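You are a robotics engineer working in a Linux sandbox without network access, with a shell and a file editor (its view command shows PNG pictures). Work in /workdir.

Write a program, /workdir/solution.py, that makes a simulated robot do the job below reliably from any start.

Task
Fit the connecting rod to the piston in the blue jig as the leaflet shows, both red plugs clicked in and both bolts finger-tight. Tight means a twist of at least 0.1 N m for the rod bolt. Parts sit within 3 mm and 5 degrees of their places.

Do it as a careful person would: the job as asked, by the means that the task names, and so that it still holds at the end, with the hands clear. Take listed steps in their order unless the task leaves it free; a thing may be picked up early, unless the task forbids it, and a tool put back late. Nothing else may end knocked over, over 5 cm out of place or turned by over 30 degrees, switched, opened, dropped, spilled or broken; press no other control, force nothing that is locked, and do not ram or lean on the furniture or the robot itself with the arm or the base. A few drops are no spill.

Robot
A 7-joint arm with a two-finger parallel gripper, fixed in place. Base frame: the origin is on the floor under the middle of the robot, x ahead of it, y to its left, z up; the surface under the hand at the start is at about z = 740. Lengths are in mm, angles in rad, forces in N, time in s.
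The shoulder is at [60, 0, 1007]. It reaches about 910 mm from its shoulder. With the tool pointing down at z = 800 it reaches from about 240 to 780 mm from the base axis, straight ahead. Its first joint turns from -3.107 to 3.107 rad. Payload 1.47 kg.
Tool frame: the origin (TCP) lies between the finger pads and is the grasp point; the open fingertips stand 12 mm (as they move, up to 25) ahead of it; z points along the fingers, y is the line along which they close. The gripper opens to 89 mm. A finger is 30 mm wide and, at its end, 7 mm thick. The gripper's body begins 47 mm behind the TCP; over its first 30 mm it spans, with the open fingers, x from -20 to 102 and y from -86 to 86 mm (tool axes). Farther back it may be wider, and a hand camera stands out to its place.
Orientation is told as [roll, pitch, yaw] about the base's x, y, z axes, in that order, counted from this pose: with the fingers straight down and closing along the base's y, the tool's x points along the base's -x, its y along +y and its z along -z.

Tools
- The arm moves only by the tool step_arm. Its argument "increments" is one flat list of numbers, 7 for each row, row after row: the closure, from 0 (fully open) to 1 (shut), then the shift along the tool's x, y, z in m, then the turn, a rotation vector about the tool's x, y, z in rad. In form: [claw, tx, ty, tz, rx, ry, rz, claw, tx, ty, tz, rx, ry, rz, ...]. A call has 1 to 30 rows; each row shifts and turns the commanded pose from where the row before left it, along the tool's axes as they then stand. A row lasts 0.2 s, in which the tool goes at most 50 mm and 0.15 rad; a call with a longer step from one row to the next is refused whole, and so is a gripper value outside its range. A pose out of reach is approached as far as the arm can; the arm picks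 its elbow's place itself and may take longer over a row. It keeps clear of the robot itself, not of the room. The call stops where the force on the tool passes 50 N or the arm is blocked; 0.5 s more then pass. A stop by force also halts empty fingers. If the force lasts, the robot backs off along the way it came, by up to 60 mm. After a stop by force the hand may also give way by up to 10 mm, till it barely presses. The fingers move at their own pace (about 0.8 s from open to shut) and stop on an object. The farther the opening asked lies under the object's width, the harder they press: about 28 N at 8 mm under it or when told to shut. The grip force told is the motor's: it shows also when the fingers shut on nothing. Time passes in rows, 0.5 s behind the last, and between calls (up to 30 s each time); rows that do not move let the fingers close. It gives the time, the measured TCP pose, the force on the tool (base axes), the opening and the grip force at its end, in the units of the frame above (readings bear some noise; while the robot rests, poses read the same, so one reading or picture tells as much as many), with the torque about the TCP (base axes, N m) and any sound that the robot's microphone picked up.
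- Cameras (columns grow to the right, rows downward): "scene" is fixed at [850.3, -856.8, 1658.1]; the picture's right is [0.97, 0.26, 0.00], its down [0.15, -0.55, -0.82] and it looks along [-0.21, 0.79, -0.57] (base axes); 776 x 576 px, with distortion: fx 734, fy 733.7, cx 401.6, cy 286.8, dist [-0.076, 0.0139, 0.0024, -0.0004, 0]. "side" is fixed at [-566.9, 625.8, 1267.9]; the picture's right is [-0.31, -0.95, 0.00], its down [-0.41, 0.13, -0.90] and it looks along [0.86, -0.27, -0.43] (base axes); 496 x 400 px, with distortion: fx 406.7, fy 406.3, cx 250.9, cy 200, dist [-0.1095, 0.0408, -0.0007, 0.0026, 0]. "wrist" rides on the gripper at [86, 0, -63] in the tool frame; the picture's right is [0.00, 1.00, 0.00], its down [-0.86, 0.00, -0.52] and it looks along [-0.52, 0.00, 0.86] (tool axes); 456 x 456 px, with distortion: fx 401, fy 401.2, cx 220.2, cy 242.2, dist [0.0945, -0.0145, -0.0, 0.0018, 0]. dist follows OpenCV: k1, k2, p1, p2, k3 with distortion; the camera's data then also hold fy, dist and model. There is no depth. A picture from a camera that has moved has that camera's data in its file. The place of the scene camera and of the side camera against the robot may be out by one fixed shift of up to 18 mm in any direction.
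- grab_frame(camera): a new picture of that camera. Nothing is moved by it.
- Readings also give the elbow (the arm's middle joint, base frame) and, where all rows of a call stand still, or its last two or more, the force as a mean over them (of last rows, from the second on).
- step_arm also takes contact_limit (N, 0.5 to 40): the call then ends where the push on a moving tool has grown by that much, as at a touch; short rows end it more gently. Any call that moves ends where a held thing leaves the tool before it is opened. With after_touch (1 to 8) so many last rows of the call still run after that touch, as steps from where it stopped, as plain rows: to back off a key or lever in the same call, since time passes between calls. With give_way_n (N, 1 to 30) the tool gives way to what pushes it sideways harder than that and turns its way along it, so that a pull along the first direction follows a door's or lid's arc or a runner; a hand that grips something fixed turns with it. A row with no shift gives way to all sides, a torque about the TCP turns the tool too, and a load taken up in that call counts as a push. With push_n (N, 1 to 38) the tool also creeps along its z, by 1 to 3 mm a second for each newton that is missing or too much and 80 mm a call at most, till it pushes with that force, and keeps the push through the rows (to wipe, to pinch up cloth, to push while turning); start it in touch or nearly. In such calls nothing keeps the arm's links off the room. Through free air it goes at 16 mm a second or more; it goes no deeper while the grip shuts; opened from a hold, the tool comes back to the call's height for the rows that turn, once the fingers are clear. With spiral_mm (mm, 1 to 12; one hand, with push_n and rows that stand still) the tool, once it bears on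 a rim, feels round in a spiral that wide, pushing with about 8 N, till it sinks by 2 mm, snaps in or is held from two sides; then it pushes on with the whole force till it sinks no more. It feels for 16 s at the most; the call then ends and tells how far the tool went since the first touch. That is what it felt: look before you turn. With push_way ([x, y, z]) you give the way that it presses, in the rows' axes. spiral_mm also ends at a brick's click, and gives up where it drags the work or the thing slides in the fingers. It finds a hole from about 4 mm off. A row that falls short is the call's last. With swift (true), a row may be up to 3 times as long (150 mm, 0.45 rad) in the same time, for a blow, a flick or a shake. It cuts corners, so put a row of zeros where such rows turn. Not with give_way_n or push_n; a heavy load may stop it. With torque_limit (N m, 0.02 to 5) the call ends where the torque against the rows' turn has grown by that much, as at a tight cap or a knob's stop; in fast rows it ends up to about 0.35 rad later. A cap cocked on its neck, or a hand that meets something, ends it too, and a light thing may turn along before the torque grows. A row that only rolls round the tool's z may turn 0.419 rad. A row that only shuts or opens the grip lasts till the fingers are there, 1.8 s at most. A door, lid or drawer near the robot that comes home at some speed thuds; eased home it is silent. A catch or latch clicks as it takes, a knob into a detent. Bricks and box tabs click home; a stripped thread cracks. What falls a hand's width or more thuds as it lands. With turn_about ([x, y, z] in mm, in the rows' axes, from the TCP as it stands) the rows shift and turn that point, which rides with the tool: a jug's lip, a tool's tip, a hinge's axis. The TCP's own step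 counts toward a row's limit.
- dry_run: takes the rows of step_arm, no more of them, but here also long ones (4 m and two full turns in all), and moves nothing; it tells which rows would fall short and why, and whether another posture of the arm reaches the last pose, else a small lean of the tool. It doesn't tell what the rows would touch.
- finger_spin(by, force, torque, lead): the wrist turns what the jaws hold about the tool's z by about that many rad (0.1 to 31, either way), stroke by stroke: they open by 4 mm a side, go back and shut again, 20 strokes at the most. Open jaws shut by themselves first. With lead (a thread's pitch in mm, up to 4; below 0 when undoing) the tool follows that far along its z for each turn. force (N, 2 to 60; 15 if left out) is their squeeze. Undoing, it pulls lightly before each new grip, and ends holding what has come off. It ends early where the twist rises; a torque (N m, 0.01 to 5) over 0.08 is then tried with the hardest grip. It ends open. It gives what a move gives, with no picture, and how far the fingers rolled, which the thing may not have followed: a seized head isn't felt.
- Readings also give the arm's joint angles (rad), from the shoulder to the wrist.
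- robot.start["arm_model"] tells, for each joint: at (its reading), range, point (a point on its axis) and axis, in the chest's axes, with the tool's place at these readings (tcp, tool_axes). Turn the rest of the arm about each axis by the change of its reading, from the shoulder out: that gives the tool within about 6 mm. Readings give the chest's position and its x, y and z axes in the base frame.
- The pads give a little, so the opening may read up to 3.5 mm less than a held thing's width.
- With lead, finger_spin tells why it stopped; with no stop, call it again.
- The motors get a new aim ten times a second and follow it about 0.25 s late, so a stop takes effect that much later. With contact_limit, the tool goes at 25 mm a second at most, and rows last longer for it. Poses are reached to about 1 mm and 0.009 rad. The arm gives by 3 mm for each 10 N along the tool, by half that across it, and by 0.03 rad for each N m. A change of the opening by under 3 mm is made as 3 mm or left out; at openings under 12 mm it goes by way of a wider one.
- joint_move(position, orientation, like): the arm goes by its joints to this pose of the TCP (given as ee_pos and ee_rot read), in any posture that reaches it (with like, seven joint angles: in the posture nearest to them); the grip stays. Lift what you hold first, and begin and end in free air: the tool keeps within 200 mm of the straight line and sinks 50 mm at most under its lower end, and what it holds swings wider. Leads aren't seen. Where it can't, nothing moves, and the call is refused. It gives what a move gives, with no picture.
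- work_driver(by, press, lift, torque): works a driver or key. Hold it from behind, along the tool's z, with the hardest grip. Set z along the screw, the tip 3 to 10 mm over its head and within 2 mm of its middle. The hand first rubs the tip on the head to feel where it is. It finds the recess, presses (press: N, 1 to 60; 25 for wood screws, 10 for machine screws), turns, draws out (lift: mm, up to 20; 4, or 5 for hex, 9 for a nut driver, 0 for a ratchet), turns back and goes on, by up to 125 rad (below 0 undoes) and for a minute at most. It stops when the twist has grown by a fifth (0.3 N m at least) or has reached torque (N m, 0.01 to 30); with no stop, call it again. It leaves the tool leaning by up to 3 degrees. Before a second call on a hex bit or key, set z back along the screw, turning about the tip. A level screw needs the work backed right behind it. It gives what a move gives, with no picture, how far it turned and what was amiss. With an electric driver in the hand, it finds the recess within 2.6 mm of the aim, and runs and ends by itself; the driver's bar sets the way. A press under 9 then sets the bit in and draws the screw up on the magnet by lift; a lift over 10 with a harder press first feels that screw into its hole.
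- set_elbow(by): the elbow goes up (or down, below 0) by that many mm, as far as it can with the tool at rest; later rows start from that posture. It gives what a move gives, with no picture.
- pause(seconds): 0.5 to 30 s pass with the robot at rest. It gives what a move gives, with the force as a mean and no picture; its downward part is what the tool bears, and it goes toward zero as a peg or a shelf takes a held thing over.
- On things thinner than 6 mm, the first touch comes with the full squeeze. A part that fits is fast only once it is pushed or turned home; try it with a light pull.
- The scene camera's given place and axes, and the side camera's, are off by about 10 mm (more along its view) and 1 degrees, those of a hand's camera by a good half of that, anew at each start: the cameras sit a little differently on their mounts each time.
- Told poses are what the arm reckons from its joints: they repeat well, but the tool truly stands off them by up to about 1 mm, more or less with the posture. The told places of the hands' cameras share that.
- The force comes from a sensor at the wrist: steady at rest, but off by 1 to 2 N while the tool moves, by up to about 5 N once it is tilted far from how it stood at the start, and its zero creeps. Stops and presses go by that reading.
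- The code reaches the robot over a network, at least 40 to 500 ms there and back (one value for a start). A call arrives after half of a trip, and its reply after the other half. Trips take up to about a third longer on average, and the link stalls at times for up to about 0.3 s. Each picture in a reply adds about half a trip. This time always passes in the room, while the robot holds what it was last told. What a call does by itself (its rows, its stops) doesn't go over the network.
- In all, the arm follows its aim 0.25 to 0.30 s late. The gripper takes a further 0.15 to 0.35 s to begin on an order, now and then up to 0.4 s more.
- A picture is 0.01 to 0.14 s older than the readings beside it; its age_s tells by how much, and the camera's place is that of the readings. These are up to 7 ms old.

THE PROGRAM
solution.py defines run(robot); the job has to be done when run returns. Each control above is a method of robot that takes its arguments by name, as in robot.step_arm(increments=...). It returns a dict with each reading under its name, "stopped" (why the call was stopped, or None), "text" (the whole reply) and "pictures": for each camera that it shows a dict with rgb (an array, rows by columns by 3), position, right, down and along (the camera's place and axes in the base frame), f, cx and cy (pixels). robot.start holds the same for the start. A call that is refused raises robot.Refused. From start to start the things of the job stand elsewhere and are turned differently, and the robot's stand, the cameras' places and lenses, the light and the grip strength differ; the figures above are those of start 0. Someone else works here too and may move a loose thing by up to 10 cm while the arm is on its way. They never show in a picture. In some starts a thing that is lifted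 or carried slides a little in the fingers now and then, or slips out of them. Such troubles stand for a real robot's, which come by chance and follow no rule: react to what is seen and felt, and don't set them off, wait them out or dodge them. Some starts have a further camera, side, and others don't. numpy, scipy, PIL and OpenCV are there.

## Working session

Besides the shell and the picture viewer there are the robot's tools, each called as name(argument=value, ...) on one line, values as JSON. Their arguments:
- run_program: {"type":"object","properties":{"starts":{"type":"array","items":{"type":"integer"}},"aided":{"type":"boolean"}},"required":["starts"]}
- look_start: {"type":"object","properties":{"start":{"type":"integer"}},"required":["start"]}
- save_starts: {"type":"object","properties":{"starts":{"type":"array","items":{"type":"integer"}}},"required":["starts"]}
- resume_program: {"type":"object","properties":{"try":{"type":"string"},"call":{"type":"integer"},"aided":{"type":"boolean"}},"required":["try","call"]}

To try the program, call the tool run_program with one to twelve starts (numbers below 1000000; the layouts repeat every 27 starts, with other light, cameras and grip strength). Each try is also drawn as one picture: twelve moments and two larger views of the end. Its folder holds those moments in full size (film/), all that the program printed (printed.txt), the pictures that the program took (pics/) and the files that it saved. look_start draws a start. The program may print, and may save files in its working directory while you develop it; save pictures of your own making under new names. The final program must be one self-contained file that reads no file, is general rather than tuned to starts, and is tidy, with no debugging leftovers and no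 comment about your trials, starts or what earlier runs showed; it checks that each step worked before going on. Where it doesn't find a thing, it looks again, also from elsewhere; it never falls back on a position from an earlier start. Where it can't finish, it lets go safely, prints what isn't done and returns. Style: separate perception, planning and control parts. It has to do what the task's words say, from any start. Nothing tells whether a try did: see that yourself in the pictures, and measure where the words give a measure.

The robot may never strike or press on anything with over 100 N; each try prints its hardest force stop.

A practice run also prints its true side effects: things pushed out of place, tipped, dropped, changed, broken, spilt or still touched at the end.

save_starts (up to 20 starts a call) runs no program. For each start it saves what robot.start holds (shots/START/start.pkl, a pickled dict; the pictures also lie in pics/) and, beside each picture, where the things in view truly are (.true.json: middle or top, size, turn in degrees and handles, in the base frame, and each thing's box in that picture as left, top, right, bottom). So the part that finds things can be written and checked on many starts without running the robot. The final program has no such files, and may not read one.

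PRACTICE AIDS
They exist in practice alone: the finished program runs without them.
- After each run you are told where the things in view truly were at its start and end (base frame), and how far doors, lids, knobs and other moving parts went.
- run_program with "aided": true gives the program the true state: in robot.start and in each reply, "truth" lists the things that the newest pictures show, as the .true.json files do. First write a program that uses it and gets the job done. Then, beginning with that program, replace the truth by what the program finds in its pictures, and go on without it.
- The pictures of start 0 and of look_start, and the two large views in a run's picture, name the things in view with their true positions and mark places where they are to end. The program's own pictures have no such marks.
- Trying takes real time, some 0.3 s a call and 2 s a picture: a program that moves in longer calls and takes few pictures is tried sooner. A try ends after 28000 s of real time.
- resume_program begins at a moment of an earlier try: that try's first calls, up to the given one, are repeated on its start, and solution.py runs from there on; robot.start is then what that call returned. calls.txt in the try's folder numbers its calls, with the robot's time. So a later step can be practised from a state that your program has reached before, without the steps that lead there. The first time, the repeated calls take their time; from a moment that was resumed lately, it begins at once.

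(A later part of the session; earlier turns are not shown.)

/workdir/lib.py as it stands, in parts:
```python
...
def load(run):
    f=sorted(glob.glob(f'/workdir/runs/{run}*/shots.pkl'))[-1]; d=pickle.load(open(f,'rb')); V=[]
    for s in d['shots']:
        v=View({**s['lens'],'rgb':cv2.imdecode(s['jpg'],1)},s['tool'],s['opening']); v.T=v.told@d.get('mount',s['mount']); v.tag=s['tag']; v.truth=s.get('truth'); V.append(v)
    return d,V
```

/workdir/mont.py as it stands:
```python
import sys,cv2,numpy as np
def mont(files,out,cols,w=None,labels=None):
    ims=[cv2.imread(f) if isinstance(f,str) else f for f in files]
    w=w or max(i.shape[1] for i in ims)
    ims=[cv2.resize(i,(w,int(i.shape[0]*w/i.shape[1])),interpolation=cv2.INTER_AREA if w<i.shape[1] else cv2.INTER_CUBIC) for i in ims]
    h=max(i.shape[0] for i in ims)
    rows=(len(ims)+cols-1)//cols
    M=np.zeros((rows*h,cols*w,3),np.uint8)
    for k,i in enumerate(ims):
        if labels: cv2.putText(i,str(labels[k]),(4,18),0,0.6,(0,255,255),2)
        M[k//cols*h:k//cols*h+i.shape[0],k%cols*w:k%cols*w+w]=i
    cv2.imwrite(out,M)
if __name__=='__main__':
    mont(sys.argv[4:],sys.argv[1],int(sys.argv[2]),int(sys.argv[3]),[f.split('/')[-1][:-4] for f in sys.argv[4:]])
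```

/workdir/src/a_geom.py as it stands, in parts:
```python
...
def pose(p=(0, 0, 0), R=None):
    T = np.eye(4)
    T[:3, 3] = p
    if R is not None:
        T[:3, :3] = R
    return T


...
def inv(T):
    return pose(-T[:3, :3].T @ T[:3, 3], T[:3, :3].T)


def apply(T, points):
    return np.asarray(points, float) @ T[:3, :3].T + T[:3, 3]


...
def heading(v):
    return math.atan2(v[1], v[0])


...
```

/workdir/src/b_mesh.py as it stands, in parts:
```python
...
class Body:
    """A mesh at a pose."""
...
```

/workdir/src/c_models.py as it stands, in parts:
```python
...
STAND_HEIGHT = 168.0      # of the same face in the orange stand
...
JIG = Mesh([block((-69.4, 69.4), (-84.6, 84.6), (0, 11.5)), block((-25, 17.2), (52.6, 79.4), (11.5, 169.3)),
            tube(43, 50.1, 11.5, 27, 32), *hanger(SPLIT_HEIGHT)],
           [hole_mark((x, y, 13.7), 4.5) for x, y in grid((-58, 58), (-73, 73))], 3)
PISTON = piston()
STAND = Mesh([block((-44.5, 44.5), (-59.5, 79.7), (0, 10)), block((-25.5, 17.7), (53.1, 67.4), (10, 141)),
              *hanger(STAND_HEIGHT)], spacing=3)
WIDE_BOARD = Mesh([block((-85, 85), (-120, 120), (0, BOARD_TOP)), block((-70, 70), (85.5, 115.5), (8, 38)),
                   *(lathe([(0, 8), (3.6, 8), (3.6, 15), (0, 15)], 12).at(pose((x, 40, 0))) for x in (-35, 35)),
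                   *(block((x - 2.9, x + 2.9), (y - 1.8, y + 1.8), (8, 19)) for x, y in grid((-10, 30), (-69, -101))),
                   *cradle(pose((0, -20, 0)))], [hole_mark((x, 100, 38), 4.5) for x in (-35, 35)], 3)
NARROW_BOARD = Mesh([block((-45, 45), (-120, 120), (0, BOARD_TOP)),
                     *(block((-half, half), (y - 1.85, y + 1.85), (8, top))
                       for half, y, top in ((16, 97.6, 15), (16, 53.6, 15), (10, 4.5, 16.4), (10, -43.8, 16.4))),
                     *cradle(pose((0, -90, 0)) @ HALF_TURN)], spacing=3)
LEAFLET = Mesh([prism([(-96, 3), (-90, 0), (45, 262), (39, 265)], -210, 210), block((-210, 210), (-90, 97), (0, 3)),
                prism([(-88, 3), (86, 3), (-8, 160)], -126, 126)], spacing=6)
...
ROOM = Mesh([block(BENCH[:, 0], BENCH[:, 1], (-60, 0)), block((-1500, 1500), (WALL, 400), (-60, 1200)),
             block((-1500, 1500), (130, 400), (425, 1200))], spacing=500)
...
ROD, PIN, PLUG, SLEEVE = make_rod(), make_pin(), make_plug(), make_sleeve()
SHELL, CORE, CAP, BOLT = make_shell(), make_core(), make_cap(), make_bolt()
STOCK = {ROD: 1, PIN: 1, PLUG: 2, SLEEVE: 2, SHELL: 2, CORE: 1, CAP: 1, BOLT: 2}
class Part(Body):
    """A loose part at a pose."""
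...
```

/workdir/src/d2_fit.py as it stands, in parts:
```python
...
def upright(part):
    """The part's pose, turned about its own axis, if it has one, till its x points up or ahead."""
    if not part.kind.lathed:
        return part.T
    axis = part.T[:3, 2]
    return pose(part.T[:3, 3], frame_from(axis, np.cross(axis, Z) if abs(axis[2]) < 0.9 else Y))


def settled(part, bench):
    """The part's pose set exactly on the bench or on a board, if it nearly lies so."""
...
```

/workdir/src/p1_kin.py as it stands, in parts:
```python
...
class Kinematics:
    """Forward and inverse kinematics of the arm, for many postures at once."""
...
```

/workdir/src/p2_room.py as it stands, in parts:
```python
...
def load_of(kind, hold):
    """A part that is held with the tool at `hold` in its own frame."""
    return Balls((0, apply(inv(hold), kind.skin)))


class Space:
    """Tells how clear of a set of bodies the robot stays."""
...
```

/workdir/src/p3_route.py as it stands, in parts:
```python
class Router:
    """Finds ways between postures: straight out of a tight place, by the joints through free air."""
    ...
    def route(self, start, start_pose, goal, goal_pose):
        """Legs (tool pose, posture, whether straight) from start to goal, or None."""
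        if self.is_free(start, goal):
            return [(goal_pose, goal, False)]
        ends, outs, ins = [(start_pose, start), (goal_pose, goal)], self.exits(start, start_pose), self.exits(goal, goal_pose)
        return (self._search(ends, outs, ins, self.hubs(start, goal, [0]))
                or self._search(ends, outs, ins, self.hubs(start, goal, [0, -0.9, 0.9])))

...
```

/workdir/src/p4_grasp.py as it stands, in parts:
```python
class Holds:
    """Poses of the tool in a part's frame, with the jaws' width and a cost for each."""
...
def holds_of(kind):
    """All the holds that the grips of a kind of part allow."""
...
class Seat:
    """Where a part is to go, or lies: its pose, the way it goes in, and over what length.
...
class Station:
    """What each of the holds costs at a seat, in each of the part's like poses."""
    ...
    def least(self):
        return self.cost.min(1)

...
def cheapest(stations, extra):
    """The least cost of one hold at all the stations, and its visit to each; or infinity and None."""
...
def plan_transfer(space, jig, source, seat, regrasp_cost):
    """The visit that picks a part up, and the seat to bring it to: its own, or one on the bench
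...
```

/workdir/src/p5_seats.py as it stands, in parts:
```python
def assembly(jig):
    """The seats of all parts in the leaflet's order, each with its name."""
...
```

run_program(starts=[41,43,44,45,47,48,49,50,51,52,53], aided=true)

```text
start 41: the program ran to its end; ended at 113 s after 68 calls; force stops 0; side effects: none; picture: runs/031_start41/film.png
truly, at the start (base frame, mm): connecting rod middle [545.0, 191.0, 831.0], turned -48.0 degrees; rod bearing cap middle [720.0, 18.0, 757.0], turned -161.0 degrees; bare piston middle [478.0, 351.0, 790.0], turned -45.0 degrees; gudgeon pin middle [620.0, 299.0, 753.0], turned 103.0 degrees; bearing shell middle [777.0, -49.0, 753.0], turned 136.0 degrees; bearing shell middle [775.0, 88.0, 753.0], turned -64.0 degrees; yellow transit core middle [692.0, 218.0, 776.0], turned -136.0 degrees; dowel sleeve middle [493.0, 482.0, 748.0], turned -36.0 degrees; dowel sleeve middle [340.0, 326.0, 748.0], turned 112.0 degrees; red pin plug middle [309.0, 479.0, 767.0], turned 133.0 degrees; red pin plug middle [585.0, 75.0, 767.0], turned 124.0 degrees; rod bolt middle [323.0, 369.0, 752.0], turned 43.0 degrees; rod bolt middle [259.0, 369.0, 747.0], turned -90.0 degrees; orange rod stand middle [552.0, 197.0, 816.0], turned -48.0 degrees
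truly, at the end (base frame, mm): connecting rod middle [545.0, 191.0, 831.0], turned -48.0 degrees; rod bearing cap middle [720.0, 18.0, 757.0], turned -161.0 degrees; bare piston middle [478.0, 351.0, 790.0], turned -45.0 degrees; gudgeon pin middle [620.0, 299.0, 753.0], turned 103.0 degrees; bearing shell middle [777.0, -49.0, 753.0], turned 136.0 degrees; bearing shell middle [775.0, 88.0, 753.0], turned -64.0 degrees; yellow transit core middle [692.0, 218.0, 776.0], turned -136.0 degrees; dowel sleeve middle [493.0, 482.0, 748.0], turned -36.0 degrees; dowel sleeve middle [340.0, 326.0, 748.0], turned 112.0 degrees; red pin plug middle [309.0, 479.0, 767.0], turned 133.0 degrees; red pin plug middle [585.0, 75.0, 767.0], turned 124.0 degrees; rod bolt middle [323.0, 369.0, 752.0], turned 43.0 degrees; rod bolt middle [259.0, 369.0, 747.0], turned -90.0 degrees; wide parts board middle [320.0, 496.0, 759.0], turned -40.0 degrees; orange rod stand middle [552.0, 197.0, 816.0], turned -48.0 degrees; rod leaflet middle [71.0, 752.0, 873.0], turned -35.0 degrees

start 43: the program ran to its end; ended at 104 s after 76 calls; force stops 0; side effects: none; picture: runs/031_start43/film.png
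truly, at the start (base frame, mm): 
truly, at the end (base frame, mm):

start 44: the program ran to its end; ended at 97 s after 69 calls; force stops 0; side effects: none; picture: runs/031_start44/film.png
truly, at the start (base frame, mm): 
truly, at the end (base frame, mm):

start 45: the program ran to its end; ended at 139 s after 72 calls; force stops 0; side effects: none; picture: runs/031_start45/film.png
truly, at the start (base frame, mm): connecting rod middle [402.0, 508.0, 831.0], turned -39.0 degrees; rod bearing cap middle [635.0, 239.0, 757.0], turned -102.0 degrees; bare piston middle [266.0, 563.0, 790.0], turned -45.0 degrees; gudgeon pin middle [159.0, 472.0, 753.0], turned -12.0 degrees; bearing shell middle [476.0, 307.0, 756.0], turned -26.0 degrees; bearing shell middle [563.0, 310.0, 753.0], turned -27.0 degrees; yellow transit core middle [619.0, 385.0, 768.0], turned 159.0 degrees; dowel sleeve middle [352.0, 638.0, 748.0], turned 166.0 degrees; dowel sleeve middle [105.0, 807.0, 756.0], turned -125.0 degrees; red pin plug middle [111.0, 703.0, 767.0], turned 130.0 degrees; red pin plug middle [391.0, 312.0, 767.0], turned 128.0 degrees; rod bolt middle [35.0, 757.0, 751.0], turned -125.0 degrees; rod bolt middle [84.0, 670.0, 755.0], turned 26.0 degrees; orange rod stand middle [408.0, 516.0, 816.0], turned -39.0 degrees; narrow parts board middle [457.0, 373.0, 753.0], turned -45.0 degrees
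truly, at the end (base frame, mm): connecting rod middle [402.0, 508.0, 831.0], turned -39.0 degrees; rod bearing cap middle [635.0, 239.0, 757.0], turned -102.0 degrees; bare piston middle [266.0, 563.0, 790.0], turned -45.0 degrees; gudgeon pin middle [159.0, 472.0, 753.0], turned -12.0 degrees; bearing shell middle [476.0, 307.0, 756.0], turned -26.0 degrees; bearing shell middle [563.0, 310.0, 753.0], turned -27.0 degrees; yellow transit core middle [619.0, 385.0, 768.0], turned 159.0 degrees; dowel sleeve middle [352.0, 638.0, 748.0], turned 166.0 degrees; dowel sleeve middle [105.0, 807.0, 756.0], turned -125.0 degrees; red pin plug middle [111.0, 703.0, 767.0], turned 130.0 degrees; red pin plug middle [391.0, 312.0, 767.0], turned 128.0 degrees; rod bolt middle [35.0, 757.0, 751.0], turned -125.0 degrees; rod bolt middle [84.0, 670.0, 755.0], turned 26.0 degrees; narrow parts board middle [457.0, 373.0, 753.0], turned -45.0 degrees

start 47: the program ran to its end; ended at 127 s after 71 calls; force stops 0; side effects: none; picture: runs/031_start47/film.png
truly, at the start (base frame, mm): connecting rod middle [367.0, 374.0, 831.0], turned -54.0 degrees; rod bearing cap middle [645.0, 222.0, 757.0], turned 31.0 degrees; bare piston middle [266.0, 492.0, 790.0], turned -45.0 degrees; gudgeon pin middle [126.0, 518.0, 761.0], turned 55.0 degrees; bearing shell middle [234.0, 334.0, 753.0], turned -8.0 degrees; bearing shell middle [535.0, 169.0, 753.0], turned -14.0 degrees; yellow transit core middle [512.0, 426.0, 768.0], turned -171.0 degrees; dowel sleeve middle [141.0, 442.0, 748.0], turned -27.0 degrees; dowel sleeve middle [353.0, 565.0, 748.0], turned 164.0 degrees; red pin plug middle [129.0, 617.0, 767.0], turned 131.0 degrees; red pin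 plug middle [381.0, 199.0, 767.0], turned 126.0 degrees; rod bolt middle [13.0, 512.0, 747.0], turned -146.0 degrees; rod bolt middle [-9.0, 636.0, 747.0], turned 137.0 degrees; orange rod stand middle [375.0, 380.0, 816.0], turned -54.0 degrees; narrow parts board middle [449.0, 259.0, 753.0], turned -47.0 degrees
truly, at the end (base frame, mm): connecting rod middle [367.0, 374.0, 831.0], turned -54.0 degrees; rod bearing cap middle [645.0, 222.0, 757.0], turned 31.0 degrees; bare piston middle [266.0, 492.0, 790.0], turned -45.0 degrees; gudgeon pin middle [126.0, 518.0, 761.0], turned 55.0 degrees; bearing shell middle [234.0, 334.0, 753.0], turned -8.0 degrees; bearing shell middle [535.0, 169.0, 753.0], turned -14.0 degrees; yellow transit core middle [512.0, 426.0, 768.0], turned -171.0 degrees; dowel sleeve middle [141.0, 442.0, 748.0], turned -27.0 degrees; dowel sleeve middle [353.0, 565.0, 748.0], turned 164.0 degrees; red pin plug middle [129.0, 617.0, 767.0], turned 131.0 degrees; red pin plug middle [381.0, 199.0, 767.0], turned 126.0 degrees; rod bolt middle [13.0, 512.0, 747.0], turned -146.0 degrees; rod bolt middle [-9.0, 636.0, 747.0], turned 137.0 degrees; orange rod stand middle [375.0, 380.0, 816.0], turned -54.0 degrees; narrow parts board middle [449.0, 259.0, 753.0], turned -47.0 degrees; wide parts board middle [140.0, 634.0, 759.0], turned -42.0 degrees

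start 48: the program ran to its end; ended at 79 s after 66 calls; force stops 0; side effects: none; picture: runs/031_start48/film.png
truly, at the start (base frame, mm): 
truly, at the end (base frame, mm):

start 49: the program ran to its end; ended at 97 s after 69 calls; force stops 0; side effects: none; picture: runs/031_start49/film.png
truly, at the start (base frame, mm): connecting rod middle [468.0, 140.0, 831.0], turned -47.0 degrees; rod bearing cap middle [664.0, -96.0, 757.0], turned -116.0 degrees; bare piston middle [407.0, 280.0, 790.0], turned -45.0 degrees; gudgeon pin middle [426.0, 443.0, 753.0], turned 94.0 degrees; bearing shell middle [443.0, 22.0, 753.0], turned 43.0 degrees; bearing shell middle [720.0, 6.0, 753.0], turned -74.0 degrees; yellow transit core middle [660.0, 183.0, 776.0], turned 0.0 degrees; dowel sleeve middle [354.0, 523.0, 748.0], turned -104.0 degrees; dowel sleeve middle [126.0, 364.0, 748.0], turned 86.0 degrees; red pin plug middle [243.0, 402.0, 767.0], turned 128.0 degrees; red pin plug middle [550.0, 16.0, 767.0], turned 135.0 degrees; rod bolt middle [245.0, 471.0, 755.0], turned 72.0 degrees; rod bolt middle [303.0, 175.0, 747.0], turned -4.0 degrees; orange rod stand middle [476.0, 146.0, 816.0], turned -47.0 degrees; narrow parts board middle [608.0, 85.0, 753.0], turned -38.0 degrees
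truly, at the end (base frame, mm): connecting rod middle [468.0, 140.0, 831.0], turned -47.0 degrees; rod bearing cap middle [664.0, -96.0, 757.0], turned -116.0 degrees; bare piston middle [407.0, 280.0, 790.0], turned -45.0 degrees; gudgeon pin middle [426.0, 443.0, 753.0], turned 94.0 degrees; bearing shell middle [443.0, 22.0, 753.0], turned 43.0 degrees; bearing shell middle [720.0, 6.0, 753.0], turned -74.0 degrees; yellow transit core middle [660.0, 183.0, 776.0], turned 0.0 degrees; dowel sleeve middle [354.0, 523.0, 748.0], turned -104.0 degrees; dowel sleeve middle [126.0, 364.0, 748.0], turned 86.0 degrees; red pin plug middle [243.0, 402.0, 767.0], turned 128.0 degrees; red pin plug middle [550.0, 16.0, 767.0], turned 135.0 degrees; rod bolt middle [245.0, 471.0, 755.0], turned 72.0 degrees; rod bolt middle [303.0, 175.0, 747.0], turned -4.0 degrees; wide parts board middle [255.0, 418.0, 759.0], turned -45.0 degrees; orange rod stand middle [476.0, 146.0, 816.0], turned -47.0 degrees; rod leaflet middle [48.0, 702.0, 873.0], turned -44.0 degrees

start 50: the program ran to its end; ended at 97 s after 73 calls; force stops 0; side effects: none; picture: runs/031_start50/film.png
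truly, at the start (base frame, mm): connecting rod middle [296.0, -497.0, 831.0], turned -122.0 degrees; rod bearing cap middle [149.0, -731.0, 757.0], turned 37.0 degrees; bare piston middle [421.0, -407.0, 790.0], turned -135.0 degrees; gudgeon pin middle [442.0, -240.0, 761.0], turned -77.0 degrees; bearing shell middle [113.0, -764.0, 753.0], turned -128.0 degrees; bearing shell middle [195.0, -704.0, 753.0], turned -135.0 degrees; yellow transit core middle [408.0, -584.0, 768.0], turned -132.0 degrees; dowel sleeve middle [558.0, -195.0, 756.0], turned -92.0 degrees; dowel sleeve middle [622.0, -314.0, 756.0], turned -115.0 degrees; red pin plug middle [543.0, -274.0, 767.0], turned 41.0 degrees; red pin plug middle [156.0, -556.0, 767.0], turned 39.0 degrees; rod bolt middle [528.0, -393.0, 747.0], turned -165.0 degrees; rod bolt middle [539.0, -347.0, 755.0], turned 109.0 degrees
truly, at the end (base frame, mm): connecting rod middle [296.0, -497.0, 831.0], turned -122.0 degrees; rod bearing cap middle [149.0, -731.0, 757.0], turned 37.0 degrees; bare piston middle [421.0, -407.0, 790.0], turned -135.0 degrees; gudgeon pin middle [442.0, -240.0, 761.0], turned -77.0 degrees; bearing shell middle [113.0, -764.0, 753.0], turned -128.0 degrees; bearing shell middle [195.0, -704.0, 753.0], turned -135.0 degrees; yellow transit core middle [408.0, -584.0, 768.0], turned -132.0 degrees; dowel sleeve middle [558.0, -195.0, 756.0], turned -92.0 degrees; dowel sleeve middle [622.0, -314.0, 756.0], turned -115.0 degrees; red pin plug middle [543.0, -274.0, 767.0], turned 41.0 degrees; red pin plug middle [156.0, -556.0, 767.0], turned 39.0 degrees; rod bolt middle [528.0, -393.0, 747.0], turned -165.0 degrees; rod bolt middle [539.0, -347.0, 755.0], turned 109.0 degrees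; wide parts board middle [560.0, -285.0, 759.0], turned -132.0 degrees; rod leaflet middle [834.0, -34.0, 873.0], turned -132.0 degrees; orange rod stand middle [305.0, -502.0, 816.0], turned -122.0 degrees

start 51: the program ran to its end; ended at 95 s after 72 calls; force stops 0; side effects: none; picture: runs/031_start51/film.png
truly, at the start (base frame, mm): connecting rod middle [645.0, 33.0, 831.0], turned -38.0 degrees; rod bearing cap middle [769.0, -184.0, 757.0], turned -58.0 degrees; bare piston middle [549.0, 139.0, 790.0], turned -45.0 degrees; gudgeon pin middle [602.0, 260.0, 753.0], turned -91.0 degrees; bearing shell middle [842.0, -213.0, 753.0], turned -145.0 degrees; bearing shell middle [915.0, -66.0, 753.0], turned -36.0 degrees; yellow transit core middle [530.0, -8.0, 768.0], turned -118.0 degrees; dowel sleeve middle [488.0, 226.0, 748.0], turned -85.0 degrees; dowel sleeve middle [392.0, 70.0, 748.0], turned 133.0 degrees; red pin plug middle [371.0, 261.0, 767.0], turned 125.0 degrees; red pin plug middle [662.0, -148.0, 767.0], turned 131.0 degrees; rod bolt middle [571.0, 324.0, 747.0], turned 32.0 degrees; rod bolt middle [537.0, 243.0, 747.0], turned 125.0 degrees; wide parts board middle [384.0, 277.0, 759.0], turned -48.0 degrees; orange rod stand middle [651.0, 41.0, 816.0], turned -38.0 degrees
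truly, at the end (base frame, mm): connecting rod middle [645.0, 33.0, 831.0], turned -38.0 degrees; rod bearing cap middle [769.0, -184.0, 757.0], turned -58.0 degrees; bare piston middle [549.0, 139.0, 790.0], turned -45.0 degrees; gudgeon pin middle [602.0, 260.0, 753.0], turned -91.0 degrees; bearing shell middle [842.0, -213.0, 753.0], turned -145.0 degrees; bearing shell middle [915.0, -66.0, 753.0], turned -36.0 degrees; yellow transit core middle [530.0, -8.0, 768.0], turned -118.0 degrees; dowel sleeve middle [488.0, 226.0, 748.0], turned -85.0 degrees; dowel sleeve middle [392.0, 70.0, 748.0], turned 133.0 degrees; red pin plug middle [371.0, 261.0, 767.0], turned 125.0 degrees; red pin plug middle [662.0, -148.0, 767.0], turned 131.0 degrees; rod bolt middle [571.0, 324.0, 747.0], turned 32.0 degrees; rod bolt middle [537.0, 243.0, 747.0], turned 125.0 degrees; wide parts board middle [384.0, 277.0, 759.0], turned -48.0 degrees; rod leaflet middle [155.0, 525.0, 873.0], turned -37.0 degrees; orange rod stand middle [651.0, 41.0, 816.0], turned -38.0 degrees

start 52: the program ran to its end; ended at 117 s after 72 calls; force stops 0; side effects: none; picture: runs/031_start52/film.png
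truly, at the start (base frame, mm): connecting rod middle [361.0, 393.0, 831.0], turned -43.0 degrees; rod bearing cap middle [682.0, 225.0, 757.0], turned 80.0 degrees; bare piston middle [266.0, 492.0, 790.0], turned -45.0 degrees; gudgeon pin middle [190.0, 396.0, 753.0], turned -71.0 degrees; bearing shell middle [621.0, 189.0, 753.0], turned 42.0 degrees; bearing shell middle [575.0, 267.0, 753.0], turned -40.0 degrees; yellow transit core middle [515.0, 165.0, 768.0], turned -100.0 degrees; dowel sleeve middle [67.0, 753.0, 748.0], turned -138.0 degrees; dowel sleeve middle [399.0, 525.0, 748.0], turned -14.0 degrees; red pin plug middle [135.0, 613.0, 767.0], turned 122.0 degrees; red pin plug middle [404.0, 248.0, 767.0], turned 130.0 degrees; rod bolt middle [348.0, 603.0, 747.0], turned -68.0 degrees; rod bolt middle [84.0, 659.0, 755.0], turned -32.0 degrees; orange rod stand middle [368.0, 400.0, 816.0], turned -43.0 degrees; wide parts board middle [149.0, 628.0, 759.0], turned -51.0 degrees
truly, at the end (base frame, mm): connecting rod middle [361.0, 393.0, 831.0], turned -43.0 degrees; rod bearing cap middle [682.0, 225.0, 757.0], turned 80.0 degrees; bare piston middle [266.0, 492.0, 790.0], turned -45.0 degrees; gudgeon pin middle [190.0, 396.0, 753.0], turned -71.0 degrees; bearing shell middle [621.0, 189.0, 753.0], turned 42.0 degrees; bearing shell middle [575.0, 267.0, 753.0], turned -40.0 degrees; yellow transit core middle [515.0, 165.0, 768.0], turned -100.0 degrees; dowel sleeve middle [67.0, 753.0, 748.0], turned -138.0 degrees; dowel sleeve middle [399.0, 525.0, 748.0], turned -14.0 degrees; red pin plug middle [135.0, 613.0, 767.0], turned 122.0 degrees; red pin plug middle [404.0, 248.0, 767.0], turned 130.0 degrees; rod bolt middle [348.0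, 603.0, 747.0], turned -68.0 degrees; rod bolt middle [84.0, 659.0, 755.0], turned -32.0 degrees; orange rod stand middle [368.0, 400.0, 816.0], turned -43.0 degrees; wide parts board middle [149.0, 628.0, 759.0], turned -51.0 degrees; narrow parts board middle [467.0, 312.0, 753.0], turned -43.0 degrees

start 53: the program ran to its end; ended at 128 s after 76 calls; force stops 0; side effects: none; picture: runs/031_start53/film.png
truly, at the start (base frame, mm): connecting rod middle [372.0, 375.0, 831.0], turned -47.0 degrees; rod bearing cap middle [523.0, 99.0, 757.0], turned 162.0 degrees; bare piston middle [266.0, 492.0, 790.0], turned -45.0 degrees; gudgeon pin middle [122.0, 430.0, 754.0], turned 135.0 degrees; bearing shell middle [359.0, 583.0, 753.0], turned -173.0 degrees; bearing shell middle [549.0, 217.0, 753.0], turned -52.0 degrees; yellow transit core middle [467.0, 471.0, 768.0], turned 52.0 degrees; dowel sleeve middle [121.0, 527.0, 756.0], turned 16.0 degrees; dowel sleeve middle [99.0, 690.0, 756.0], turned 102.0 degrees; red pin plug middle [120.0, 632.0, 767.0], turned 130.0 degrees; red pin plug middle [391.0, 225.0, 767.0], turned 124.0 degrees; rod bolt middle [329.0, 628.0, 747.0], turned 36.0 degrees; rod bolt middle [49.0, 571.0, 755.0], turned 107.0 degrees; narrow parts board middle [461.0, 281.0, 753.0], turned -49.0 degrees; orange rod stand middle [379.0, 382.0, 816.0], turned -47.0 degrees
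truly, at the end (base frame, mm): connecting rod middle [372.0, 375.0, 831.0], turned -47.0 degrees; rod bearing cap middle [523.0, 99.0, 757.0], turned 162.0 degrees; bare piston middle [266.0, 492.0, 790.0], turned -45.0 degrees; gudgeon pin middle [122.0, 430.0, 754.0], turned 135.0 degrees; bearing shell middle [359.0, 583.0, 753.0], turned -173.0 degrees; bearing shell middle [549.0, 217.0, 753.0], turned -52.0 degrees; yellow transit core middle [467.0, 471.0, 768.0], turned 52.0 degrees; dowel sleeve middle [121.0, 527.0, 756.0], turned 16.0 degrees; dowel sleeve middle [99.0, 690.0, 756.0], turned 102.0 degrees; red pin plug middle [120.0, 632.0, 767.0], turned 130.0 degrees; red pin plug middle [391.0, 225.0, 767.0], turned 124.0 degrees; rod bolt middle [329.0, 628.0, 747.0], turned 36.0 degrees; rod bolt middle [49.0, 571.0, 755.0], turned 107.0 degrees; orange rod stand middle [379.0, 382.0, 816.0], turned -47.0 degrees; wide parts board middle [131.0, 648.0, 759.0], turned -43.0 degrees; narrow parts board middle [461.0, 281.0, 753.0], turned -49.0 degrees
```

```bash
cd /workdir; export OMP_NUM_THREADS=1 OPENBLAS_NUM_THREADS=1; (python t16.py $(cd runs; ls -d 031_start{41,43,44,45,47} 030_start31) > v/o1.txt 2>&1 &  python t16.py $(cd runs; ls -d 031_start{48,49,50,51,52,53}) > v/o2.txt 2>&1; wait); cat v/o1.txt v/o2.txt
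```

```text
030_start31 36s jig 0.56  11 sleeve 0.57/0.22/0.71
031_start41 34s jig 0.55  11 plug 0.42/0.10/0.96 pin 0.41/0.00/0.81
      doubt [ 621. -172.] 0.61 None
031_start43 36s jig 0.57  11 sleeve 0.41/0.01/0.62 bolt 0.41/0.05/0.61
031_start44 36s jig 0.53  11 plug 0.43/0.06/0.96 plug 0.41/0.09/0.95 sleeve 0.50/0.19/0.75 sleeve 0.48/0.19/0.72 bolt 0.42/0.02/0.71
      doubt [-213.  -10.] 0.98 ('plug', array([47.29,  0.34,  0.1 ]))
      doubt [-195.  -10.] 0.92 ('plug', array([47.4 ,  0.34,  0.1 ]))
031_start45 37s jig 0.49  11 plug 0.39/0.10/0.97 pin 0.40/0.02/0.84 plug 0.37/0.10/0.82 bolt 0.42/0.15/0.67 sleeve 0.37/0.19/0.62 sleeve 0.37/0.02/0.62
031_start47 32s jig 0.54  11 
031_start48 37s jig 0.52  11 sleeve 0.52/0.22/0.74
      doubt [261. 146.] 0.64 ('sleeve', array([0.92, 0.27, 0.12]))
031_start49 38s jig 0.54  11 sleeve 0.58/0.02/0.82 ERR3 bolt 0.53/0.18/0.80
031_start50 35s jig 0.57  11 sleeve 0.60/0.22/0.77 sleeve 0.51/0.25/0.70
031_start51 27s jig 0.52  11 bolt 0.41/0.03/0.61
      doubt [-183.   -7.] 0.96 ('plug', array([48.68,  0.34,  0.09]))
      doubt [-165.  -10.] 0.9 ('plug', array([33.49,  0.32,  0.08]))
031_start52 32s jig 0.59  11 
031_start53 34s jig 0.55  11 sleeve 0.56/0.22/0.74 shell 0.49/0.04/0.50
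```

```bash
cd /workdir; cat >> lib.py <<'E'
KINDS={k.name:k for k in STOCK}
def scene_of(st):
    J,F,P=pickle.load(open(f'/workdir/v/scene_{st}.pkl','rb')); M={'stand':STAND,'wide board':WIDE_BOARD,'narrow board':NARROW_BOARD,'leaflet':LEAFLET}
    fixed={n:Body(M[n],T) for n,T in F.items()}; fixed.update(jig=Body(JIG,J),piston=Body(PISTON,J),room=Body(ROOM,J))
    parts=[Part(KINDS[n],T) for n,T in P if apply(inv(J),T[:3,3])[0]>-400][:11]+[Part(ROD,F['stand']@pose([0,0,STAND_HEIGHT]))]
    for p in parts: p.T=settled(p,J[2,3])
    return Kinematics(pickle.load(open(f'/workdir/shots/{st}/start.pkl','rb'))),J,fixed,parts
def desc(T,jig):
    L=inv(jig)@T; return 'tilt %2.0f lean %3.0f cam %4.0f'%(np.degrees(np.arccos(np.clip(-L[2,2],-1,1))),np.degrees(np.arcsin(L[2,1])),np.degrees(heading(L[:3,0])))
E
cat > t7.py <<'E'
exec(open('/workdir/lib.py').read())
for st in map(int,sys.argv[1:]):
    K,jig,fixed,parts=scene_of(st); done=[]
    for name,seat in assembly(jig).items():
        c=[p for p in parts if p.kind is seat.kind]
        if seat.kind is SHELL: c.sort(key=lambda p:-p.T[2,2]*seat.T[2,2])
        if seat.kind is PLUG: c.sort(key=lambda p:-p.T[:3,2]@seat.T[:3,2])
        if c:
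            part=c[0]; parts.remove(part); space=Space(K,[*fixed.values(),*parts,*done])
            for k in range(3):
                t=time.time(); src=Seat(part.kind,upright(part),run=165 if part.kind is ROD else 40)
                plan=plan_transfer(space,jig,src,seat,1.5)
                if not plan:
                    H=holds_of(part.kind); print(st,name,apply(inv(jig),part.middle).round(),'NO PLAN pick %.1f put %.1f'%(Station(space,src,H).least.min(),Station(space,seat,H).least.min()),round(time.time()-t,1),flush=True); break
                v,s=plan; c0=Station(space,src,Holds(v.hold,v.width)).least[0]; c,w=cheapest([Station(space,s,Holds(v.hold,v.width))],0); w=w[0]
                t1=time.time()-t; t=time.time(); r=Router(space,v.width,load_of(part.kind,v.hold)).route(v.loaded_q,v.loaded,w.loaded_q,w.loaded)
                print(st,'%-12s'%name,apply(inv(jig),part.T[:3,3]).round()[:2],'pick %.1f'%c0,desc(v.tool,jig),'op',round(v.opening-v.width),'|','put %.1f'%c,desc(w.tool,jig),'gap',w.gap,'' if s is seat else 'STAGE %s'%apply(inv(jig),s.T[:3,3]).round(),'t %.1f %.1f'%(t1,time.time()-t),''.join('L' if l[2] else 'J' for l in r) if r else 'NOROUTE',flush=True)
                if s is seat: break
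                part=Part(part.kind,s.T)
        done.append(Part(seat.kind,seat.T))
E
export OMP_NUM_THREADS=1 OPENBLAS_NUM_THREADS=1; (python t7.py $(seq 0 13) > v/o1.txt 2>&1 &  python t7.py $(seq 14 26) > v/o2.txt 2>&1; wait); cat v/o1.txt v/o2.txt > v/plan.txt; grep -E 'NO PLAN|NOROUTE|Error' v/plan.txt; grep STAGE v/plan.txt | awk '{print $2,$3}' | sed 's/\[.*//' | sort | uniq -c
```

```text
Still running in the background as job /tmp/bash_jobs.1000/0f0de52f1eea (pid 4976).
```

```bash
cat /tmp/bash_jobs.1000/0f0de52f1eea/stdout; cd /workdir; grep -E '^[0-9]+ (right plug)' v/plan.txt | cut -c1-150
```

```text
0 lower shell [398.  99.  13.] NO PLAN pick 1.0 put 1.1 3.7
0 front bolt [-206.  147.    6.] NO PLAN pick inf put 0.2 9.8
1 front bolt [-257.   64.   15.] NO PLAN pick inf put 0.2 11.0
3 right plug   [ 293. -122.] pick 0.4 tilt 18 lean -15 cam -179 op 13 | put 2.2 tilt 61 lean  60 cam  171 gap 0  t 0.7 0.3 NOROUTE
4 left plug    [-216.  -39.] pick 1.0 tilt 31 lean -30 cam -179 op 13 | put 0.5 tilt 10 lean  -0 cam -180 gap 0  t 0.7 0.2 NOROUTE
4 right plug [ 360. -127.   15.] NO PLAN pick 0.2 put 2.6 1.2
4 front bolt [-283.  123.    7.] NO PLAN pick inf put 0.2 14.6
5 front sleeve [-30. 111.   8.] NO PLAN pick inf put 0.0 6.5
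5 rear bolt [-157.  146.    7.] NO PLAN pick inf put 0.2 8.5
5 front bolt [81.  6.  7.] NO PLAN pick inf put 0.2 11.6
6 right plug   [276. -97.] pick 0.0 tilt  1 lean   0 cam   -2 op 13 | put 2.7 tilt 75 lean -75 cam   -0 gap 0  t 0.7 0.4 NOROUTE
6 rear sleeve [  19. -108.    6.] NO PLAN pick 1.2 put 0.0 10.7
6 rear bolt [-327.  113.    7.] NO PLAN pick inf put 0.2 10.1
7 front bolt [-292.  -71.   12.] NO PLAN pick inf put 0.2 13.0
8 rear sleeve [ 54. 125.   8.] NO PLAN pick inf put 0.0 6.3
8 cap [400. 111.  17.] NO PLAN pick inf put 0.4 1.1
9 rear bolt [-307.   51.    6.] NO PLAN pick inf put 0.2 9.1
9 front bolt [138. 141.   7.] NO PLAN pick inf put 0.2 10.8
10 right plug   [ 266. -103.] pick 0.8 tilt 31 lean  30 cam    7 op 13 | put 3.5 tilt 75 lean -75 cam  -10 gap 0  t 0.8 0.3 NOROUTE
10 front sleeve [-65. 147.   8.] NO PLAN pick inf put 0.0 8.1
10 rear bolt [ 86. 112.   6.] NO PLAN pick inf put 0.2 14.5
11 pin [-115.  132.   13.] NO PLAN pick inf put 1.5 24.4
11 lower shell [481.  87.  13.] NO PLAN pick inf put 1.1 2.9
12 right plug   [292. -83.] pick 0.1 tilt 10 lean  -0 cam -179 op 13 | put 2.1 tilt 61 lean  60 cam  171 gap 0  t 0.5 0.3 NOROUTE
12 lower shell [ 65. 106.  13.] NO PLAN pick inf put 1.1 3.1
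12 rear bolt [-85.  30.   7.] NO PLAN pick inf put 0.2 11.2
12 front bolt [-238.  131.    6.] NO PLAN pick inf put 0.2 13.2
13 rear sleeve [ 44. 115.   8.] NO PLAN pick inf put 0.0 6.9
14 right plug   [ 274. -120.] pick 0.2 tilt  0 lean  -0 cam  176 op 13 | put 3.1 tilt 75 lean  75 cam -180 gap 0  t 0.9 1.5 NOROUTE
15 right plug [ 272. -100.   26.] NO PLAN pick 0.0 put 4.1 1.1
15 front sleeve [ -3. 131.   7.] NO PLAN pick inf put 0.0 6.7
16 front sleeve [-18. 141.   7.] NO PLAN pick inf put 0.0 6.1
16 front bolt [82. 28.  7.] NO PLAN pick inf put 0.2 11.8
17 core [-73. 120.  28.] NO PLAN pick inf put 0.0 1.3
17 upper shell [389.  95.  13.] NO PLAN pick inf put 1.3 0.7
17 front bolt [-118.  110.   11.] NO PLAN pick inf put 0.2 11.5
18 rod [135.  58.  92.] NO PLAN pick 0.2 put 0.0 2.2
18 front sleeve [  9. 112.   8.] NO PLAN pick inf put 0.0 5.9
18 front bolt [-204.  -51.   15.] NO PLAN pick inf put 0.2 11.8
19 pin [-29. 105.  13.] NO PLAN pick inf put 1.5 23.2
19 rear sleeve [-93.  11.   6.] NO PLAN pick 0.1 put 0.0 10.8
19 front sleeve [-43. 151.   8.] NO PLAN pick inf put 0.0 7.6
19 upper shell [401.   5.  14.] NO PLAN pick inf put 1.3 0.9
20 front sleeve [ 11. 113.   8.] NO PLAN pick inf put 0.0 7.6
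21 lower shell [ 58. 120.  13.] NO PLAN pick inf put 1.1 3.4
22 pin [-102.  129.   13.] NO PLAN pick inf put 1.5 25.0
22 right plug [288. -86.  27.] NO PLAN pick 0.0 put 2.7 1.5
23 core [135. 116.  28.] NO PLAN pick inf put 0.0 1.5
23 front bolt [-86.  66.   7.] NO PLAN pick inf put 0.2 13.1
24 pin [-48. 124.  14.] NO PLAN pick inf put 1.5 23.8
24 upper shell [403. 114.  13.] NO PLAN pick inf put 1.3 0.8
24 front bolt [-115.  147.    7.] NO PLAN pick inf put 0.2 13.4
25 right plug   [274. -74.] pick 0.1 tilt 10 lean   0 cam    2 op 13 | put 2.0 tilt 61 lean -60 cam   -9 gap 0  t 1.5 0.4 NOROUTE
25 front sleeve [ 71. 117.   8.] NO PLAN pick inf put 0.0 7.6
25 front bolt [-20. 137.   6.] NO PLAN pick inf put 0.2 12.0
26 lower shell [  2. 130.  13.] NO PLAN pick inf put 1.1 3.1
26 core [157. 128.  28.] NO PLAN pick inf put 0.0 1.5
26 front bolt [-51. 141.   7.] NO PLAN pick inf put 0.2 11.9
      1 cap 
      4 core 
      1 front bolt
      1 front sleeve
      2 left plug
     15 lower shell
      4 pin 
      6 rear bolt
      1 rear sleeve
      4 right plug
0 right plug   [ 275. -107.] pick 0.0 tilt  1 lean   0 cam   -1 op 13 | put 3.2 tilt 75 lean -75 cam    0 gap 0  t 0.5 0.9 LJL
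1 right plug   [ 275. -117.] pick 0.1 tilt 11 lean  -0 cam    1 op 13 | put 1.4 tilt 31 lean -30 cam    5 gap 0  t 0.4 0.2 JL
2 right plug   [272. -89.] pick 0.1 tilt 10 lean   0 cam    1 op 13 | put 0.2 tilt 16 lean  -0 cam -150 gap 0 STAGE [-322. -128.   17.] t 4.3 0.2 JJ
2 right plug   [-322. -128.] pick 0.3 tilt 26 lean   0 cam   30 op 13 | put 0.8 tilt 21 lean   0 cam   60 gap 0 STAGE [-321. -129.   16.] t 4.2 0.0 J
2 right plug   [-321. -129.] pick 0.8 tilt 21 lean  -0 cam   60 op 13 | put 0.3 tilt 26 lean   0 cam   60 gap 0 STAGE [-321. -129.   17.] t 2.4 0.0 J
3 right plug   [ 293. -122.] pick 0.4 tilt 18 lean -15 cam -179 op 13 | put 2.2 tilt 61 lean  60 cam  171 gap 0  t 0.7 0.3 NOROUTE
4 right plug   [266. -75.] pick 0.1 tilt 10 lean  -0 cam   -2 op 13 | put 0.2 tilt 16 lean  -0 cam  120 gap 0 STAGE [ 359. -125.   17.] t 3.0 0.0 J
4 right plug [ 360. -127.   15.] NO PLAN pick 0.2 put 2.6 1.2
5 right plug   [ 274. -117.] pick 0.2 tilt 10 lean   0 cam -178 op 13 | put 1.8 tilt 46 lean  45 cam -173 gap 0  t 0.5 0.4 JJL
6 right plug   [276. -97.] pick 0.0 tilt  1 lean   0 cam   -2 op 13 | put 2.7 tilt 75 lean -75 cam   -0 gap 0  t 0.7 0.4 NOROUTE
7 right plug   [290. -80.] pick 0.4 tilt 15 lean -15 cam  180 op 13 | put 2.0 tilt 60 lean  60 cam  180 gap 0  t 0.6 0.3 JL
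8 right plug   [ 289. -108.] pick 0.0 tilt  0 lean   0 cam    0 op 13 | put 1.8 tilt 45 lean -45 cam   -0 gap 0  t 0.5 0.5 JJL
9 right plug   [ 283. -101.] pick 0.0 tilt  0 lean   0 cam -175 op 13 | put 2.7 tilt 75 lean  75 cam  180 gap 0  t 1.5 0.5 LJL
10 right plug   [ 266. -103.] pick 0.8 tilt 31 lean  30 cam    7 op 13 | put 3.5 tilt 75 lean -75 cam  -10 gap 0  t 0.8 0.3 NOROUTE
11 right plug   [ 273. -114.] pick 0.0 tilt  0 lean   0 cam    3 op 13 | put 3.0 tilt 75 lean -75 cam    0 gap 0  t 0.7 0.5 JL
12 right plug   [292. -83.] pick 0.1 tilt 10 lean  -0 cam -179 op 13 | put 2.1 tilt 61 lean  60 cam  171 gap 0  t 0.5 0.3 NOROUTE
13 right plug   [ 286. -120.] pick 0.1 tilt 10 lean  -0 cam   -2 op 13 | put 1.4 tilt 46 lean -45 cam    7 gap 0  t 0.5 0.3 JL
14 right plug   [ 274. -120.] pick 0.2 tilt  0 lean  -0 cam  176 op 13 | put 3.1 tilt 75 lean  75 cam -180 gap 0  t 0.9 1.5 NOROUTE
15 right plug [ 272. -100.   26.] NO PLAN pick 0.0 put 4.1 1.1
16 right plug   [ 285. -113.] pick 0.2 tilt 10 lean   0 cam    3 op 13 | put 1.6 tilt 46 lean -45 cam    7 gap 0  t 0.5 0.3 JJL
17 right plug   [287. -83.] pick 0.4 tilt 18 lean -15 cam    2 op 13 | put 1.2 tilt 46 lean -45 cam    7 gap 0  t 0.4 0.2 JL
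18 right plug   [269. -89.] pick 0.1 tilt 10 lean   0 cam    0 op 13 | put 1.4 tilt 46 lean -45 cam    7 gap 0  t 0.5 0.2 JL
19 right plug   [ 262. -112.] pick 0.0 tilt  0 lean   0 cam   -2 op 13 | put 1.7 tilt 45 lean -45 cam   -0 gap 0  t 0.6 0.2 JL
20 right plug   [ 292. -126.] pick 0.0 tilt  0 lean  -0 cam  178 op 13 | put 2.1 tilt 60 lean  60 cam  180 gap 0  t 0.5 0.4 LJL
21 right plug   [ 290. -117.] pick 0.1 tilt 10 lean  -0 cam    5 op 13 | put 3.6 tilt 75 lean -75 cam   10 gap 0  t 1.0 0.4 JL
22 right plug [288. -86.  27.] NO PLAN pick 0.0 put 2.7 1.5
23 right plug   [296. -83.] pick 0.1 tilt 10 lean  -0 cam -179 op 13 | put 1.8 tilt 61 lean  60 cam  171 gap 0  t 0.7 0.6 JJL
24 right plug   [ 286. -122.] pick 0.1 tilt 10 lean  -0 cam    3 op 13 | put 2.0 tilt 61 lean -60 cam   -9 gap 0  t 0.8 0.4 JL
25 right plug   [274. -74.] pick 0.1 tilt 10 lean   0 cam    2 op 13 | put 2.0 tilt 61 lean -60 cam   -9 gap 0  t 1.5 0.4 NOROUTE
26 right plug   [ 281. -101.] pick 0.0 tilt  0 lean  -0 cam  176 op 13 | put 2.1 tilt 60 lean  60 cam  180 gap 0  t 0.6 0.6 LJL
```

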